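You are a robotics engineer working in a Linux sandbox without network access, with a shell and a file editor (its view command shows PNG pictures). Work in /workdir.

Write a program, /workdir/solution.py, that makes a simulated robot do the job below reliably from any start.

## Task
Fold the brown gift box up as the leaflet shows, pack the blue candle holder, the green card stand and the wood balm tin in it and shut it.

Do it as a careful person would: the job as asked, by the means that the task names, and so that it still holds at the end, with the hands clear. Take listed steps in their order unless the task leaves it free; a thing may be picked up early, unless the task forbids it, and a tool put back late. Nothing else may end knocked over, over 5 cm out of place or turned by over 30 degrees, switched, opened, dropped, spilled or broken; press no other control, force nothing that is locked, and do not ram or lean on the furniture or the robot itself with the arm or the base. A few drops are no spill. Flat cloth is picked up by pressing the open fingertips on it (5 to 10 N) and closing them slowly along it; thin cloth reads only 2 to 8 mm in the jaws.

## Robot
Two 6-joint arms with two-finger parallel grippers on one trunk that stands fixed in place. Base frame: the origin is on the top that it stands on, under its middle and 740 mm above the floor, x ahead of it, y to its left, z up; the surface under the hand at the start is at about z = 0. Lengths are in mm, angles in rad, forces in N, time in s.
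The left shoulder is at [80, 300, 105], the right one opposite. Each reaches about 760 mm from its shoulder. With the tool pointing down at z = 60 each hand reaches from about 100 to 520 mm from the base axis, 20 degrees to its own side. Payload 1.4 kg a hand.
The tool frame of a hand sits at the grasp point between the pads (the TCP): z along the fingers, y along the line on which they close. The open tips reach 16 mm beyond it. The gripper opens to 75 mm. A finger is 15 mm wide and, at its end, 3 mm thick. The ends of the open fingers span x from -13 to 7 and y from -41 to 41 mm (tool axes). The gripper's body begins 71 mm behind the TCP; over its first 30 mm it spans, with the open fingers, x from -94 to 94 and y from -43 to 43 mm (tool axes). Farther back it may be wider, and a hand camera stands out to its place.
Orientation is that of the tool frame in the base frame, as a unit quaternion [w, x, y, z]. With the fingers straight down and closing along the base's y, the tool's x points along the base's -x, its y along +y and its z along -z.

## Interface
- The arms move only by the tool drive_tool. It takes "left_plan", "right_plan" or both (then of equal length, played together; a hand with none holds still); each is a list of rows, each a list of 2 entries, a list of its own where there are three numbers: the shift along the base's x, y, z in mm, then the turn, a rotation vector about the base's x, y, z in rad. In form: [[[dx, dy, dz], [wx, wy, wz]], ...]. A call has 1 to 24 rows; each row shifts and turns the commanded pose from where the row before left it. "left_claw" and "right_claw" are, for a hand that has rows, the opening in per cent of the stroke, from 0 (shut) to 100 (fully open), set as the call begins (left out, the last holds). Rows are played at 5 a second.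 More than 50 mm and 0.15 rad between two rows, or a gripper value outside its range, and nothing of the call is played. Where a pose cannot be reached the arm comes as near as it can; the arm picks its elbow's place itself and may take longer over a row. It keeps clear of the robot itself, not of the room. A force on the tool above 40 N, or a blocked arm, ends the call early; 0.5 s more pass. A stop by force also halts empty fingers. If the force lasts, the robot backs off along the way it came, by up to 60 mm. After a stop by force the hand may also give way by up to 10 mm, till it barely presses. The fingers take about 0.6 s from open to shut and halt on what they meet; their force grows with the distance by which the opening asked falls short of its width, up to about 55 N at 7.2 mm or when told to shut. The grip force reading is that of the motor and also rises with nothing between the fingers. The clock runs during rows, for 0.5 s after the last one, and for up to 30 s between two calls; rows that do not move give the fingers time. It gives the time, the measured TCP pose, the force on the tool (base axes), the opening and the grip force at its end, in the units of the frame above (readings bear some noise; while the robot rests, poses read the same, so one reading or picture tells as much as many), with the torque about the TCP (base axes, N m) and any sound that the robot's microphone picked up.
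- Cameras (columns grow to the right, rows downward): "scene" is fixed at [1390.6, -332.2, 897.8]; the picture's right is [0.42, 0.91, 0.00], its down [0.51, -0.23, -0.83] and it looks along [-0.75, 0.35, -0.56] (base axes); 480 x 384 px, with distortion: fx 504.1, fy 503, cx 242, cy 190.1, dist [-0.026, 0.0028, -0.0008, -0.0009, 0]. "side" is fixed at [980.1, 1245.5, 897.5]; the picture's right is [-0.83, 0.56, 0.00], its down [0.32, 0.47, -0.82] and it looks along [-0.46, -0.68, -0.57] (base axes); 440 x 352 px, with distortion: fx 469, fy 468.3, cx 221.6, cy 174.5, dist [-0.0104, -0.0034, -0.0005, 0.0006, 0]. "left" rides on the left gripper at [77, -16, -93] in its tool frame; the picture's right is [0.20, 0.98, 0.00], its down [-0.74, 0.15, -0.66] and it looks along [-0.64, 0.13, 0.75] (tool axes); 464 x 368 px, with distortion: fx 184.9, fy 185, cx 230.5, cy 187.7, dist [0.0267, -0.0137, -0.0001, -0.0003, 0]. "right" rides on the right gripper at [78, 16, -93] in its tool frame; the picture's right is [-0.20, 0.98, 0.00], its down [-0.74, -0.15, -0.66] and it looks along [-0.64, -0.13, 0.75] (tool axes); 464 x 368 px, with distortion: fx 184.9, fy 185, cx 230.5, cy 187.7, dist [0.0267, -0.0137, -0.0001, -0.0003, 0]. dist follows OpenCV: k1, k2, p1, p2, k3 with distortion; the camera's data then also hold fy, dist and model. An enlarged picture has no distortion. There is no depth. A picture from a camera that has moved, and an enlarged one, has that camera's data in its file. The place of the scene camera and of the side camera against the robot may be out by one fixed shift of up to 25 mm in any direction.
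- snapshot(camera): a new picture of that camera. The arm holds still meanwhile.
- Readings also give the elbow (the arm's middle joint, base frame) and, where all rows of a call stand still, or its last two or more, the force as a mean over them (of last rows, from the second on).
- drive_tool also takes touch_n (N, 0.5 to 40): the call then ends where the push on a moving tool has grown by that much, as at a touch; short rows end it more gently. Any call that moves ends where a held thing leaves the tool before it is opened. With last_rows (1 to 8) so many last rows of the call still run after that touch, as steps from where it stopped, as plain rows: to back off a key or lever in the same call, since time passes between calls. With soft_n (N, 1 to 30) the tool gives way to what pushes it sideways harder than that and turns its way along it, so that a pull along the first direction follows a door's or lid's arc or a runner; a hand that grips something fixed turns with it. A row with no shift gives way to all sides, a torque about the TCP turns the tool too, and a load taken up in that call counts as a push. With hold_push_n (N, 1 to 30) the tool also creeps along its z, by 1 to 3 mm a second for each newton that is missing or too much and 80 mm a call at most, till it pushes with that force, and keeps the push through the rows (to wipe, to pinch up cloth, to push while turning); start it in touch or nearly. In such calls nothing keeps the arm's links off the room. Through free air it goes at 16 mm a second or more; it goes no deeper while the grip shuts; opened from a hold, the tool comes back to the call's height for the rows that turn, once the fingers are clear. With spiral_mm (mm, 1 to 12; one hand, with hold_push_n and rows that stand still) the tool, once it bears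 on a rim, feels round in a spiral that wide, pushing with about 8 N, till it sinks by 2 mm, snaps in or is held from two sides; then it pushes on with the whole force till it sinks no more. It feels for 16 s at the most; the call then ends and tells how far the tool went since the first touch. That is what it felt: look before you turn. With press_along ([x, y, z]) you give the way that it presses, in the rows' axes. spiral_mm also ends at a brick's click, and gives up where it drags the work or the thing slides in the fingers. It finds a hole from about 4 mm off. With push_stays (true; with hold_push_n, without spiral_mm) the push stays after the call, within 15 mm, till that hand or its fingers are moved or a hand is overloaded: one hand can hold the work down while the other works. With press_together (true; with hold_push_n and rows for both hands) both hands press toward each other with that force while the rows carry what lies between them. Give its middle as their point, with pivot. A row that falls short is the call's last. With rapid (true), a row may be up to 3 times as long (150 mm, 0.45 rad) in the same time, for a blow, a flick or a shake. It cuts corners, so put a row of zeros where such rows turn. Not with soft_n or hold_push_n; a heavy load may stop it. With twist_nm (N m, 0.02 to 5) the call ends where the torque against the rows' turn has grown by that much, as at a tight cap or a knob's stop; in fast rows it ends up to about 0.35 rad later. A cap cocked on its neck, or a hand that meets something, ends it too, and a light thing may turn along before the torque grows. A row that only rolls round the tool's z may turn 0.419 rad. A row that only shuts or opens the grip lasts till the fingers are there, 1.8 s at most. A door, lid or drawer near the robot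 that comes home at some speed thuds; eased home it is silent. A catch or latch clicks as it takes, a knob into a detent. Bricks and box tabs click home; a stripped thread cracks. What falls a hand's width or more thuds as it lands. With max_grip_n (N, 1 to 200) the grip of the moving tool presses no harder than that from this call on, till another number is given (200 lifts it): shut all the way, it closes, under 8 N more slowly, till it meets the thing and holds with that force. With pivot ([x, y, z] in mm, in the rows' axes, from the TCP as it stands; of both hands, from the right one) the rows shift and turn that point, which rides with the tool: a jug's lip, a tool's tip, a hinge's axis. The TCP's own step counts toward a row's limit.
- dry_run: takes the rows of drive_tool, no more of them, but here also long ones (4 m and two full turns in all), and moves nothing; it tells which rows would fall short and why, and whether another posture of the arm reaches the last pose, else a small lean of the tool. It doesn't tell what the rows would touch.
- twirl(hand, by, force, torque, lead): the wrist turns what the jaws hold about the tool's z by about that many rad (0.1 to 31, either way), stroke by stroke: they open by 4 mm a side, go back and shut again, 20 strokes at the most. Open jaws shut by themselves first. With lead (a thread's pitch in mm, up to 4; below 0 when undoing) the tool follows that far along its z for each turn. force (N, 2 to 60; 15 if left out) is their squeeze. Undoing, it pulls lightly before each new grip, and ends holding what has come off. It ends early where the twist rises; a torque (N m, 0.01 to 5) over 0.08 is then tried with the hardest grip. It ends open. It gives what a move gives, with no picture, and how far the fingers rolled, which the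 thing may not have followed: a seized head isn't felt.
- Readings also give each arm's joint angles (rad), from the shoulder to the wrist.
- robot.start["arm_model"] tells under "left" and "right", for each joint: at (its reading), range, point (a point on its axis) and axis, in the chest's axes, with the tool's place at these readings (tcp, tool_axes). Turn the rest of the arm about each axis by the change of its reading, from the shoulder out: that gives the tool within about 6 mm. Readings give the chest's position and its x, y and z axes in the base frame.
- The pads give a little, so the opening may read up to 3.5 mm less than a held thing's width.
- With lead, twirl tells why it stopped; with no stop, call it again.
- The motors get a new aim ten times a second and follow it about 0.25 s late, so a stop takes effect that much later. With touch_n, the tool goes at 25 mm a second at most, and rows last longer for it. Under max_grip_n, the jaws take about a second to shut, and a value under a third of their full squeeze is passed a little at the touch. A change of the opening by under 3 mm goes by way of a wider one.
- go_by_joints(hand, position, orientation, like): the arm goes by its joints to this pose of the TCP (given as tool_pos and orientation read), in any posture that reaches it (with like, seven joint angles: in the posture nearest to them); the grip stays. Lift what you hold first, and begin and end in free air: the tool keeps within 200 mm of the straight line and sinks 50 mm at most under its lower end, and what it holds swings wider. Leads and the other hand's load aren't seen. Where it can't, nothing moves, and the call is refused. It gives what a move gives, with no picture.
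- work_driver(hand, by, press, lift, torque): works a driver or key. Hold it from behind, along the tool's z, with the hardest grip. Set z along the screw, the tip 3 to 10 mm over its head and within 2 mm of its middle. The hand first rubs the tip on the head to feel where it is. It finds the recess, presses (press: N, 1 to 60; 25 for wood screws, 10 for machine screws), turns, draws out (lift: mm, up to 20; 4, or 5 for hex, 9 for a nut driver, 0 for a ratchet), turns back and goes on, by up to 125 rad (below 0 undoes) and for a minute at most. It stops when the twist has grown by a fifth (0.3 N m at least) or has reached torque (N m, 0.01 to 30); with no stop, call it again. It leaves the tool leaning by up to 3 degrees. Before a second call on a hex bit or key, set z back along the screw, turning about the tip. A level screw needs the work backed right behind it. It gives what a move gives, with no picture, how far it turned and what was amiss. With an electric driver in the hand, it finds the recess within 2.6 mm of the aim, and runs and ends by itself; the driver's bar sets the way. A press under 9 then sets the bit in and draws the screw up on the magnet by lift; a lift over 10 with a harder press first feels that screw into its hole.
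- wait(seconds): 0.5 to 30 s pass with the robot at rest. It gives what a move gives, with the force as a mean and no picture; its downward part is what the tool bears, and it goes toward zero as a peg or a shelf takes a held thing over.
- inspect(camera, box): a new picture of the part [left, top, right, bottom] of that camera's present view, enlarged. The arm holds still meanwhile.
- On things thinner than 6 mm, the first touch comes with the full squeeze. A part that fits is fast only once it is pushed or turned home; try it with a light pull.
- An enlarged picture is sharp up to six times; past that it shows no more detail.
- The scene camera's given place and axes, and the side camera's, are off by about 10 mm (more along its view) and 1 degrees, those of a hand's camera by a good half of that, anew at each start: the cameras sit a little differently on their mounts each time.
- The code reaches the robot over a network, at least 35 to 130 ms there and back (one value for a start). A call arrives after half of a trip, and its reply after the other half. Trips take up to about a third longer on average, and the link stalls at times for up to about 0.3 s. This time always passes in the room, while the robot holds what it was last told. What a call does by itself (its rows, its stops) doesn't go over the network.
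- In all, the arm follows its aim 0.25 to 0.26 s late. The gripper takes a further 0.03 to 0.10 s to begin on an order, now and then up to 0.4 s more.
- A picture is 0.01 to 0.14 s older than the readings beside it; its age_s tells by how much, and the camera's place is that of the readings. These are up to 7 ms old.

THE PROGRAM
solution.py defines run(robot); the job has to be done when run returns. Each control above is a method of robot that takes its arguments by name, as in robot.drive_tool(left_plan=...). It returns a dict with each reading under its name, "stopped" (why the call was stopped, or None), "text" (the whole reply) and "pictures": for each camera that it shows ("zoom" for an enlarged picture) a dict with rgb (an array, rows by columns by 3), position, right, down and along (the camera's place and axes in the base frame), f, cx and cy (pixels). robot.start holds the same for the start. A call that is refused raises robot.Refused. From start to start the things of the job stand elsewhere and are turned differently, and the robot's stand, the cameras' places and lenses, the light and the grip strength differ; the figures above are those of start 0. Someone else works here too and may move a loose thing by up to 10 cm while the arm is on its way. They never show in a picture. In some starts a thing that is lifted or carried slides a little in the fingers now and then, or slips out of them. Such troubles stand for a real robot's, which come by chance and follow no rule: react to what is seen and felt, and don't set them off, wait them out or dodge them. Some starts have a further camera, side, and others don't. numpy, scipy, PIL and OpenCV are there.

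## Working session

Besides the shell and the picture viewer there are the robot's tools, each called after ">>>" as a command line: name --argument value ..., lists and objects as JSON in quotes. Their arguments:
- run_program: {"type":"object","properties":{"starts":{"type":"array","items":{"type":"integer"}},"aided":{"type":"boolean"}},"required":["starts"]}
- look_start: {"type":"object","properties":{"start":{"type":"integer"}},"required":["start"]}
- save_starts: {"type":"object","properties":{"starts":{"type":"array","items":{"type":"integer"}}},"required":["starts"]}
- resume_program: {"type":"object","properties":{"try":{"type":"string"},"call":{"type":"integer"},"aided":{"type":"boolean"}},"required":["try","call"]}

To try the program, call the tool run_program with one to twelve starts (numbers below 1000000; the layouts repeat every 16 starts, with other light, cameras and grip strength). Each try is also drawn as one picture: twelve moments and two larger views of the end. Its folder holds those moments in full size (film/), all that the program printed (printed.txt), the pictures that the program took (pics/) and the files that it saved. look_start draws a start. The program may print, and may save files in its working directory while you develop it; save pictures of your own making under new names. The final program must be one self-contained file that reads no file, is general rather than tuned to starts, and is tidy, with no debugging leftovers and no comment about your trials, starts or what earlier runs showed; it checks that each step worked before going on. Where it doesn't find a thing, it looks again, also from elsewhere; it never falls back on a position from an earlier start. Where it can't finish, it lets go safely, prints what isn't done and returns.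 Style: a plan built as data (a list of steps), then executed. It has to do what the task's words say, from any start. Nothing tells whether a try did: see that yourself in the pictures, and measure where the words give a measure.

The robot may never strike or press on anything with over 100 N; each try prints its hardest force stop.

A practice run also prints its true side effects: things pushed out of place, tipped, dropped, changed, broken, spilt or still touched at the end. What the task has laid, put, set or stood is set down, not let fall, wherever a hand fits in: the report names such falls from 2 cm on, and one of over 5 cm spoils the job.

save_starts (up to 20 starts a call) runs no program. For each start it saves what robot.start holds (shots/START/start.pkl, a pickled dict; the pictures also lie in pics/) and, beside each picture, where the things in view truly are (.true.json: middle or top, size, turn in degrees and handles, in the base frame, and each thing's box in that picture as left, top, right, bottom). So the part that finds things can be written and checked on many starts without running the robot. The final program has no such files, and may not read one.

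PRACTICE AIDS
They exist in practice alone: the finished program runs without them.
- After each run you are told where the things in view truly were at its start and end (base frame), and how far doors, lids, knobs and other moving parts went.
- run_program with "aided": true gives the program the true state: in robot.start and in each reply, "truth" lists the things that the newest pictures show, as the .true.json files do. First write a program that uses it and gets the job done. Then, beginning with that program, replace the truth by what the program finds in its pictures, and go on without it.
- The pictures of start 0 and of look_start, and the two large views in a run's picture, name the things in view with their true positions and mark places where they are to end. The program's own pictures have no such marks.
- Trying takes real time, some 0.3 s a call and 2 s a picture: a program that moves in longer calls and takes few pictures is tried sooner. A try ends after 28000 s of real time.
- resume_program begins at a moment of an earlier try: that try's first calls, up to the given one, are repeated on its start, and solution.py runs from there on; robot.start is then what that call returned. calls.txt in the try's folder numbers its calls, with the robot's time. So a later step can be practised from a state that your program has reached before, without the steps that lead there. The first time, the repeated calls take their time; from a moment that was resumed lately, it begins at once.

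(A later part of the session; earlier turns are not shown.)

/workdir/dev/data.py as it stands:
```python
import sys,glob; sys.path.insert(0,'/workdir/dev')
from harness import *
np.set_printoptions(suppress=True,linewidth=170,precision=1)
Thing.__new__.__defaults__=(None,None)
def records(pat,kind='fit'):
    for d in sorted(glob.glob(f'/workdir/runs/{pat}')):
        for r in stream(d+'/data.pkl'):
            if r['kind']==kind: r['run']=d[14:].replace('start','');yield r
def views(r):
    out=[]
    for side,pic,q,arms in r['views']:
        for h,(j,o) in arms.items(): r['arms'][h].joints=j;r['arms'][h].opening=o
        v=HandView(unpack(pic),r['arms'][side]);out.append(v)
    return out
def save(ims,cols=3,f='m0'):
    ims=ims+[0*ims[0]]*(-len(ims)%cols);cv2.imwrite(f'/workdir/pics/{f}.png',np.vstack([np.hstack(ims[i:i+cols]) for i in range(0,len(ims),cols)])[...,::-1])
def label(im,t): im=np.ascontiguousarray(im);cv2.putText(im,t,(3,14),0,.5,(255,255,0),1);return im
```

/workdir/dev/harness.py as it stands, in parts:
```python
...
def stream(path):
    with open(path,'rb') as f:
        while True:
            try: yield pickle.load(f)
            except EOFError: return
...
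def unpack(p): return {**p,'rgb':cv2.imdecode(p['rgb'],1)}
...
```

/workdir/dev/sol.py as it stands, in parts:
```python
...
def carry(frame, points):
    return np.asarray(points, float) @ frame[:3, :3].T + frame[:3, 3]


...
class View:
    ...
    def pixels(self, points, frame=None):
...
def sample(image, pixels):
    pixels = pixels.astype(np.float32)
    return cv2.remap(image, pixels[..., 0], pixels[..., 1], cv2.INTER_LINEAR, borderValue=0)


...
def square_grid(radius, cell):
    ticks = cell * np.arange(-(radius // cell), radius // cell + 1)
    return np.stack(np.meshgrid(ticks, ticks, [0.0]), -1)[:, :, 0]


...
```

View /workdir/pics/m0.png

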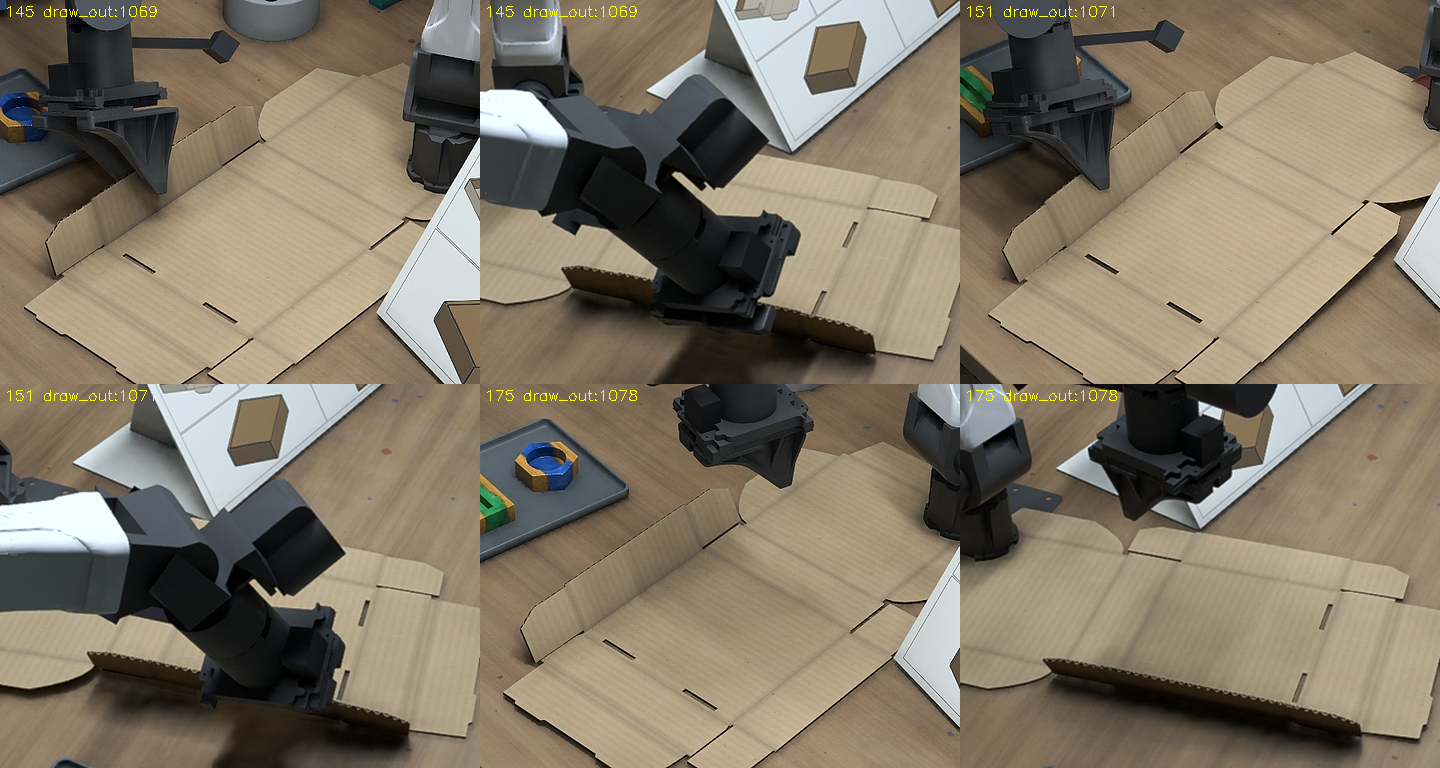

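```bash
cd /workdir; ./t 069_start131 148 191 | grep -E "^(148|151|154|157|175|19)" | cut -c1-130; cat > /tmp/a.py <<'E'
import sys; sys.path.insert(0,'/workdir/dev')
from data import *
def top(v,c,t):
    g=carry(c.frame,square_grid(115,.5)[::-1,::-1].transpose(1,0,2)+[-380,0,3]);a=sample(v.rgb,v.pixels(g,v.camera))[:460,:460].copy()
    o=np.array(PANELS['flap'][3]);cv2.polylines(a,[np.int32(230-2*(o-[-380,0])[:,::-1])],1,(0,255,0));return label(a,t)
r=list(records('069_start131','fit'))[-1]
im=[top(v,r['truth'],str(r['n'])) for v in views(r)]
F=[(t,c,unpack(p)['rgb']) for t,c,p in stream('/workdir/runs/069_start131/film.pkl')]
a=[p for t,c,p in F if t[:3]=='151'][0];h,w=a.shape[:2]
im.append(cv2.resize(a[:h//3,w-h//3:],(460,460),interpolation=cv2.INTER_CUBIC))
save(im)
E
python3 /tmp/a.py
```

```text
148 200 draw_out:1070 :785 R -1 -0 1 F -2 -3 0 o2 | 280 259 7 s-=64
151 204 draw_out:1071 R -15 7 2 F -10 -3 1 o2 | 366 272 9 t3 back=-4 front=2 s-=62
154 206 draw_out:1075 :813 R -6 2 -1 F 0 3 1 o2 | 360 271 10 t5 lid=-3
157 207 draw_out:1075 :814 R -1 1 -3 F -2 -2 -1 o24 | 342 272 7 back=0 lid=1
175 221 draw_out:1078 L -2 0 0 F -1 0 -1 o0 | 342 272 7 
190 246 bring:1053 :1032 L 142 -136 2 F 3 -5 10 o2 | 538 297 -42 s-=92
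```

View /workdir/pics/m0.png

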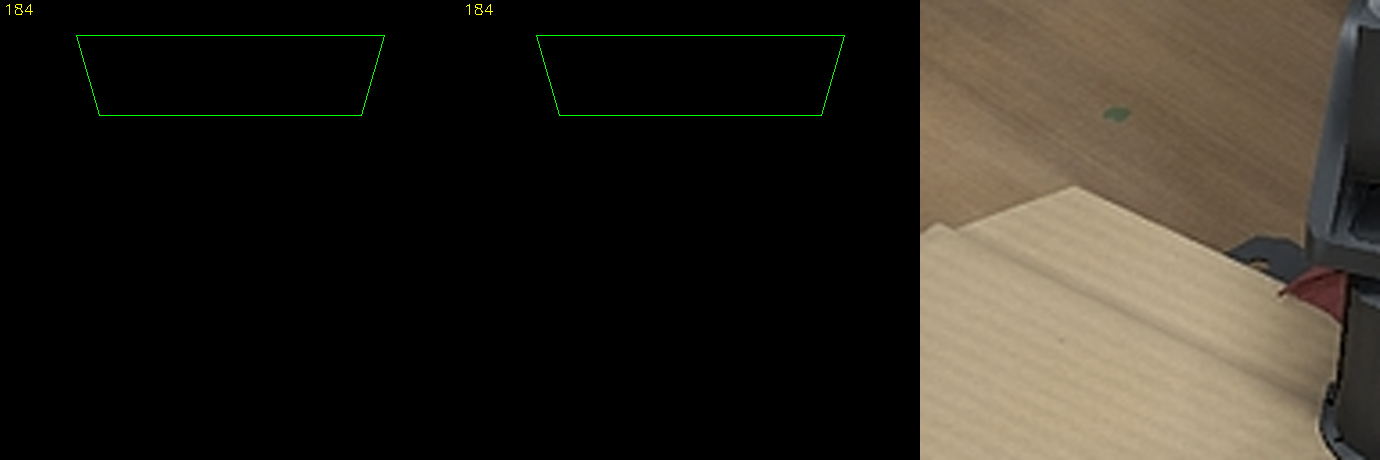

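```bash
cd /workdir; ls; cat solution.py; wc -l src/*.py
```

```text
an1.py
an2.py
an3.py
cal
dev
e
f
fit005.pkl
o
pics
rect.py
runs
shots
show_truth.py
sol_066.py
sol_067.py
sol_068.py
sol_069.py
solution.py
src
src_old_ctx6
src_old_ctx8
start0
t
import sys; sys.path.insert(0,'/workdir/dev')
from harness import *
def patch(j,g):
    x=round(g.place[0]);J=type(j);n={'pass':0,'lid':0}
    if x in(344,364):
        def on_flap(s,lid,fold=114,off=0):
            if off==15 and fold==45: n['pass']+=1
            bad='shut' in where(1) and n['pass']<=(1 if x==344 else 3)
            return Job.on_flap(s,lid,84 if bad and fold==114 else fold,off)
        J.on_flap=on_flap
    if x==338:
        def hold_lid(s):
            Job.hold_lid(s);n['lid']+=1
            if n['lid']==1: raise Trouble('injected')
        J.hold_lid=hold_lid
run=make(vision='real',limit=2500,patch=patch,film=('draw_out',))
  224 src/10_base.py
  123 src/20_carton.py
   24 src/30_see.py
  212 src/32_match.py
   37 src/34_measure.py
   66 src/36_things.py
  140 src/40_move.py
  110 src/50_look.py
  364 src/60_fold.py
  227 src/70_pack.py
  114 src/90_plan.py
 1641 total
```

```bash
cd /workdir; cat src/70_pack.py src/90_plan.py
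```

```text
# ---------------------------------------------------------------- packing and shutting

COVER = ["back", "lid", "flap", "wing+", "wing-"]
SEARCHED = [(340, -10), (330, 200), (250, -60), (450, 0), (460, 180)]


class Job(Folder):
    """Packs the folded box and shuts it."""

    def __init__(self, robot):
        super().__init__(robot)
        self.packed = set()
        self.barred = []  # grips on which a finger has met something
        self.flush = False

    def over(self, x, y, heading, z, lean):
        """The left tool with its jaws across a heading, leant away from the shoulder along it."""
        return on_table(x, y, heading) @ shift(z=z) @ turn(Y, -lean) @ shift(-4, 0, 6) @ DOWN

    def find(self, thing, *expected):
        """Looks for a thing where it is expected, then all over the table."""
        for postures, (x, y) in product(LOOKOUTS[:2], [*expected, *SEARCHED]):
            postures = [(out + 12 * (y < 100), aside, roll) for out, aside, roll in postures]
            seen = sight(thing, self.views_of((x, y, 45), postures), (x, y), 180)
            if seen:
                return seen
        raise Trouble(f"the {thing.name} is not to be seen")

    def grips(self, thing, seen):
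        """The places and headings at which the jaws can take a thing, the handiest first."""
        outward = bearing(np.array([seen.x, seen.y, 0]) - self.hands.arms[LEFT].points[0])
        turns = wrapped(seen.heading - outward + np.arange(0, 180, thing.period), 180)
        return [(seen.x, seen.y, outward + angle) for angle in sorted(turns, key=abs)]

    def lean_at(self, grip):
        return self.easiest([(20,), (30,), (38,), (45,)], lambda a: [self.over(*grip, z, a) for z in (19, 80)])[0]

    def hover(self, thing, seen):
        """Brings the jaws over a thing and makes sure that it has not been moved; gives its neighbours too."""
        for _ in range(4):
            grip = self.grips(thing, seen)[0]
            self.hands.swing(LEFT, self.over(*grip, 95, self.lean_at(grip)), OPEN)
            views = [self.picture(LEFT)]
            around = {other: sight(other, views, grip[:2], 120) for other in THINGS}
            seen = around.pop(thing) or self.find(thing, grip[:2])
            if np.hypot(seen.x - grip[0], seen.y - grip[1]) < 12:
                return seen, {other: place[1:] for other, place in around.items() if place}
        raise Trouble(f"the {thing.name} does not stay in its place")

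    def pack(self, thing, in_turn=True):
        """Sets a thing down on its spot in the box. A neighbour that leaves the fingers no room goes in first."""
        hands, opening = self.hands, thing.width + 20
        seen, neighbours = self.hover(thing, self.find(thing))

        def in_the_way(grip):
            fingers = list(product((-18, -4, 10), np.outer((-1, 1), (opening / 2, opening / 2 + 6)).flat, [0]))
            return [other for other, place in neighbours.items()
                    if top_at(other, place, carry(on_table(*grip), fingers))[0].min() < 3]

        def drawbacks(grip):
            return len(in_the_way(grip)) + sum((np.abs(np.subtract(grip, old)) < 25).all() for old in self.barred)

        source = min(self.grips(thing, seen), key=drawbacks)
        first = set(in_the_way(source)) - self.packed
        if first and in_turn:
            self.pack(first.pop(), False)
        else:
            self.transfer(thing, source, opening)

    def transfer(self, thing, source, opening):
        hands, lean = self.hands, self.lean_at(source)
        goal = (*self.carton.at(*thing.spot, 0)[:2], self.carton.place[2] + 180)
        hands.swing(LEFT, self.over(*source, 70, lean), opening)
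        hands.move(LEFT, self.over(*source, 19, lean), pace=15)
        if hands.lag(LEFT) > 7:
            self.barred.append(source)
            raise Trouble(f"a finger has come down on something by the {thing.name}")
        hands.grasp(LEFT, thing.name, thing.width - 5, thing.width + 3, 40)
        hands.move(LEFT, self.over(*source, 80, lean), self.over(*goal, 80, lean), carrying=True)
        hands.move(LEFT, self.over(*goal, 18, lean), pace=15)
        hands.claw(LEFT, thing.width + 10)
        hands.move(LEFT, self.over(*goal, 90, lean))
        seen = self.find(thing, goal[:2])
        if np.hypot(seen.x - goal[0], seen.y - goal[1]) < 20:
            self.packed.add(thing)

    def hold_lid(self):
        """Raises the lid by one wing, and clamps it with the right jaws, which press the other wing flat."""
        hands = self.hands

        def fork(v, inside):
            lid = self.carton.crease("lid")
            return pointing(carry(lid, (86, -v, inside)), lid[:3, :3] @ (-sin(12), cos(12), 0), -lid[:3, 0])

        self.hold_wing(25)
        hold = inverse(self.carton.crease("lid")) @ hands.arms[LEFT].true_tool()
        arc = [pose(self.carton.way(-20 * (angle / 84) ** 3, 0, 0)) @ self.on_wing(angle, 25)
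               for angle in stages(self.carton.folds["back"], 84, 5)]
        hands.move(LEFT, *arc, force=(0, 0, -1.5), carrying=True)
        # The creases' spring keeps the wall short of the hand's arc, and the box slides a little instead.
        self.carton.folds.update(back=67, lid=13)
        self.carton.place[:2] += (hands.arms[LEFT].true_tool() - self.carton.crease("lid") @ hold)[:2, 3]
        hands.swing(RIGHT, fork(175, 4), 40)
        self.glance()
        hands.move(RIGHT, fork(104, 3))
        hands.move(RIGHT, fork(88, 4), fork(74, 9), fork(60, 9), pace=8)
        hands.move(RIGHT, fork(48, 5), claw=24, pace=4)
        hands.move(RIGHT, fork(46, 3), claw=0, pace=4)
        hands.grasp(RIGHT, "lid", 3, 9)
        self.carton.folds["wing+"] = 175
        hands.claw(LEFT, 28)
        hands.move(LEFT, hands.goals[LEFT] @ shift(z=-40))
        hands.move(LEFT, pose(self.carton.way(0, -28, 10)) @ hands.goals[LEFT], claw=0)

    def glance(self):
        """Measures the box and its raised lid from where the hands are."""
        match = self.fit_lid([self.picture(LEFT), self.picture(RIGHT)])
        if match.share > 0.4:
            self.carton = match.carton

    def fit_lid(self, views):
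        return Match(views, self.carton, (1.5, 0.006), (8, 2), ("back", "lid", "wing+", "wing-"), (24, 12, 4, 2.5, 2))

    def on_flap(self, lid, fold=114, off=0):
        flap = self.carton.folded({"back": 90, "lid": lid}).crease("flap", fold)
        return pointing(carry(flap, (np.interp(lid, (72, 79), (29, 22)), 0, -CARD / 2 - off)),
                        self.carton.way(-0.45, 0, -1), self.carton.way(0, -1, 0)) @ shift(y=3)

    def on_lid(self, lid, off=0):
        return pointing(carry(self.carton.folded({"back": 90}).crease("lid", lid), (120, 25, -CARD / 2 - off)),
                        self.carton.way(-0.2, 0, -1), self.carton.way(0, -1, 0))

    def touch_lid(self):
        """Takes the left fingertips from the tucked flap onto the lid."""
        clear = self.on_flap(79, 92, 7)
        self.hands.move(LEFT, clear, shift(z=40) @ clear, self.on_lid(79, 20))
        self.hands.move(LEFT, self.on_lid(79), force=(0, 0, -1), pace=6)
        self.carton.folds.update({"back": 90, "lid": 79, "flap": 90, "wing+": 104})

    def press_lid(self):
        """Presses the lid down for as long as it gives way."""
        hands = self.hands
        for lid in (83, 87, 90):
            if hands.lag(LEFT) < 4:
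                hands.move(LEFT, self.on_lid(lid), force=(0, 0, -3 if lid < 90 else -7), pace=5)
        self.flush = hands.lag(LEFT) < 4
        if self.flush:
            self.carton.folds["lid"] = 90
        hands.move(LEFT, shift(z=30) @ hands.goals[LEFT], pace=5)
        hands.rise(LEFT, 140)
        hands.park(RIGHT)

    def shut(self):
        """The right hand brings the lid down, while the left one tucks the free wing and the flap in."""
        hands = self.hands

        def at(lid, back=90):
            return self.carton.folded({"back": back, "lid": lid})

        def holding(lid, back=90):
            return shift(z=-1) @ at(lid, back).crease("lid") @ hold

        def on_wing(lid, fold=108, off=0):
            return pointing(carry(at(lid).crease("wing-", fold), (30, -10, -CARD / 2 - off)),
                            self.carton.way(-0.3, 0.4, -1), self.carton.way(0, 1, 0), 5)

        def tuck(on, lids, push):
            hands.play({LEFT: hands.route(LEFT, map(on, lids), self.carton.way(*push), 8),
                        RIGHT: hands.route(RIGHT, map(holding, lids), -self.carton.way(*push), 8)})

        def measure_hold():
            self.glance()
            return inverse(self.carton.crease("lid")) @ hands.arms[RIGHT].true_tool()

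        self.hold_lid()
        hands.swing(LEFT, shift(z=10) @ on_wing(24, 55, 22))
        hold = measure_hold()
        start = np.array([self.carton.folds["lid"], self.carton.folds["back"]])
        hands.move(RIGHT, *[holding(*start + part * ((24, 90) - start)) for part in stages(0, 1, 0.12)], carrying=True)
        self.carton = at(24)
        hold = measure_hold()
        hands.move(LEFT, on_wing(24, 55, 8))
        tuck(on_wing, [24], (0, 2, 0))
        tuck(on_wing, stages(24, 52, 2.5), (0, 2, 0))
        hands.move(LEFT, on_wing(52, 70, 15), shift(z=90) @ on_wing(52, 70, 15))
        for lid in (52, 76, 76):
            hands.move(RIGHT, *map(holding, stages(lid, 64, 4)), carrying=True)
            self.carton = at(64).folded({"wing-": 88})
            hold = measure_hold()
            hands.swing(LEFT, shift(z=50) @ self.on_flap(64, 45, 15))
            hands.move(LEFT, self.on_flap(64, 45, 8), self.on_flap(64, 75))
            tuck(self.on_flap, [64], (-2, 0, 0))
            tuck(self.on_flap, stages(64, 79, 2), (-2, 0, 0))
            if hands.lag(RIGHT) < 5:
                break
            hands.move(LEFT, self.on_flap(79, 75, 25), shift(z=70) @ self.on_flap(79, 75, 60))
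        self.touch_lid()

        # The right jaws leave low, so that the flattened wing unfolds inside the wall.
        opened = shift(z=10) @ hands.goals[RIGHT]
        hands.move(RIGHT, opened, opened, claw=32, pace=4, force=(0, 0, -1.5))
        for sunk, out in ((4, 15), (8, 30)):
            hands.move(RIGHT, shift(z=-sunk) @ opened @ shift(z=-out), pace=8, force=(0, 0, -1.5))
        hands.move(RIGHT, opened @ shift(z=-70), pace=10)
        self.press_lid()

    def tuck_flap(self):
        """Shuts a lid that stands ajar: the right hand presses it down while the left one tucks the flap."""
        hands, slant = self.hands, min(76, self.carton.folds["back"] + self.carton.folds["lid"] - 90)
        start = max(slant, 64)

        def pressing(lid, off=0):
            frame = self.carton.folded({"back": 90}).crease("lid", lid)
            return (pointing(carry(frame, (48, -55, -CARD / 2 - off)), self.carton.way(0.15, -1, -0.5), -Z, 5),
                    frame[:3, 2] * (0 if off else 4))

        hands.swing(RIGHT, pressing(slant, 45)[0], 0)
        hands.move(RIGHT, pressing(slant, 10))
        hands.move(RIGHT, *map(pressing, stages(slant, start, 3)), pace=5)
        hands.swing(LEFT, shift(z=50) @ self.on_flap(start, 55, 15), 0)
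        hands.move(LEFT, self.on_flap(start, 55, 8), self.on_flap(start, 85))
        hands.move(LEFT, self.on_flap(start), force=self.carton.way(-2.5, 0, 0), pace=4)
        hands.play({LEFT: hands.route(LEFT, map(self.on_flap, stages(start, 80, 2)), self.carton.way(-2.5, 0, 0), 8),
                    RIGHT: hands.route(RIGHT, map(pressing, stages(start, 80, 2) + 3), pace=8)})
        self.touch_lid()
        hands.move(RIGHT, pressing(80, 45))
        self.press_lid()
# ---------------------------------------------------------------- the plan

# A step is tried until its check holds. After each try the carton is looked at, the watched panels above all.
# After a failed try the plan goes back by so many steps; a step that is not vital may stay short of its check.
Step = namedtuple("Step", "what action check watched place tries back vital", defaults=((), None, 3, 0, True))


def do(method, *arguments):
    return lambda job: method(job, *arguments)


def folded(name, least):
    return lambda job: job.carton.folds[name] >= least


def lies_at(place):
    return lambda job: job.away_from(place) < 24


def creasing(what, name, place, *alongs):
    return Step(f"crease {what}", do(Job.crease, name, alongs), folded(name, 50), [name], place, tries=12)


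def bending(what, method, name, least):
    return Step(what, do(method, name), folded(name, least), [name], FRONT_PLACE, tries=2, vital=False)


def packing(thing):
    return Step(f"pack the {thing.name}", do(Job.pack, thing), lambda job: thing in job.packed, tries=5)


def is_rolled(job):
    return job.carton.folds["front"] > 80 and job.carton.folds["top"] + job.carton.folds["inner"] > 160


def is_locked(job):
    return job.hands.clicks >= 2


def is_shut(job):
    return job.flush and all(job.carton.folds[name] > (85 if name in LONG_FOLDS else 40) for name in COVER)


PLAN = [
    Step("find the blank", Job.survey, lambda job: job.carton is not None, ["side-"]),
    creasing("the first side", "side-", None, 0, -25, -45),
    Step("free the blank from what lies on it", Job.draw_out, lambda job: job.overlap is None, ["side-"], vital=False),
    Step("turn the front to the right hand", do(Job.bring, TO_FRONT_PLACE), lies_at(FRONT_PLACE)),
    creasing("the second side", "side+", FRONT_PLACE, 0),
    bending("stand the first side up", Job.press_side, "side-", 82),
    bending("stand the second side up", Job.press_side, "side+", 82),
    bending("turn the second back ear in", Job.turn_ear, "back ear+", 70),
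    bending("turn the second front ear in", Job.turn_ear, "front ear+", 70),
    bending("turn the first back ear in", Job.turn_ear, "back ear-", 70),
    bending("turn the first front ear in", Job.turn_ear, "front ear-", 70),
    bending("right the first side", Job.right_side, "side-", 80),
    Step("roll the front wall over the ears", Job.roll_front, is_rolled, ["front", "inner"], FRONT_PLACE, back=5),
    Step("press the tabs into the slots", Job.lock_front, is_locked, ["inner"], FRONT_PLACE, back=1),
    bending("square the second back ear", Job.sweep_ear, "back ear+", 84),
    bending("square the first back ear", Job.sweep_ear, "back ear-", 84),
    Step("turn the lid to the left hand", do(Job.bring, TO_LID_PLACE), lies_at(LID_PLACE), ["wing+"]),
    creasing("the first wing", "wing+", LID_PLACE, -14),
    creasing("the second wing", "wing-", LID_PLACE, 14),
    creasing("the flap", "flap", LID_PLACE, 0),
    Step("raise the back wall", Job.raise_back, folded("back", 8), ["back"]),
    packing(HOLDER),
    packing(STAND),
    packing(TIN),
    Step("bring the lid down, wings and flap inside", Job.shut, folded("lid", 45), COVER, tries=4),
    Step("press the lid shut", Job.tuck_flap, is_shut, COVER, back=1),
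]


def attempt(job, step):
    doubt = False
    try:
        if step.place and not lies_at(step.place)(job):
            job.bring([step.place])
            job.look(*step.watched)
        if job.carton and not set(step.watched) <= set(job.watched):
            job.look(*step.watched)
        step.action(job)
    except Trouble as trouble:
        print(f"{step.what}: {trouble}")
        job.let_go()
        doubt = True
    if job.carton:
        job.look(*step.watched, doubt=doubt)


def execute(job, plan, index=0):
    """Works through a plan; returns the steps that are left undone."""
    tries = [0] * len(plan)
    try:
        while index < len(plan):
            step = plan[index]
            if step.check(job) or tries[index] == step.tries and not step.vital:
                index += 1
            elif tries[index] == step.tries:
                break
            else:
                tries[index] += 1
                attempt(job, step)
                if not step.check(job):
                    index -= step.back
    except Trouble as trouble:
        print(f"Giving up: {trouble}")
        job.let_go()
    return plan[index:]


def run(robot):
    undone = execute(Job(robot), PLAN)
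    print("Not done: " + "; ".join(step.what for step in undone) if undone else "The box is packed and shut.")
```

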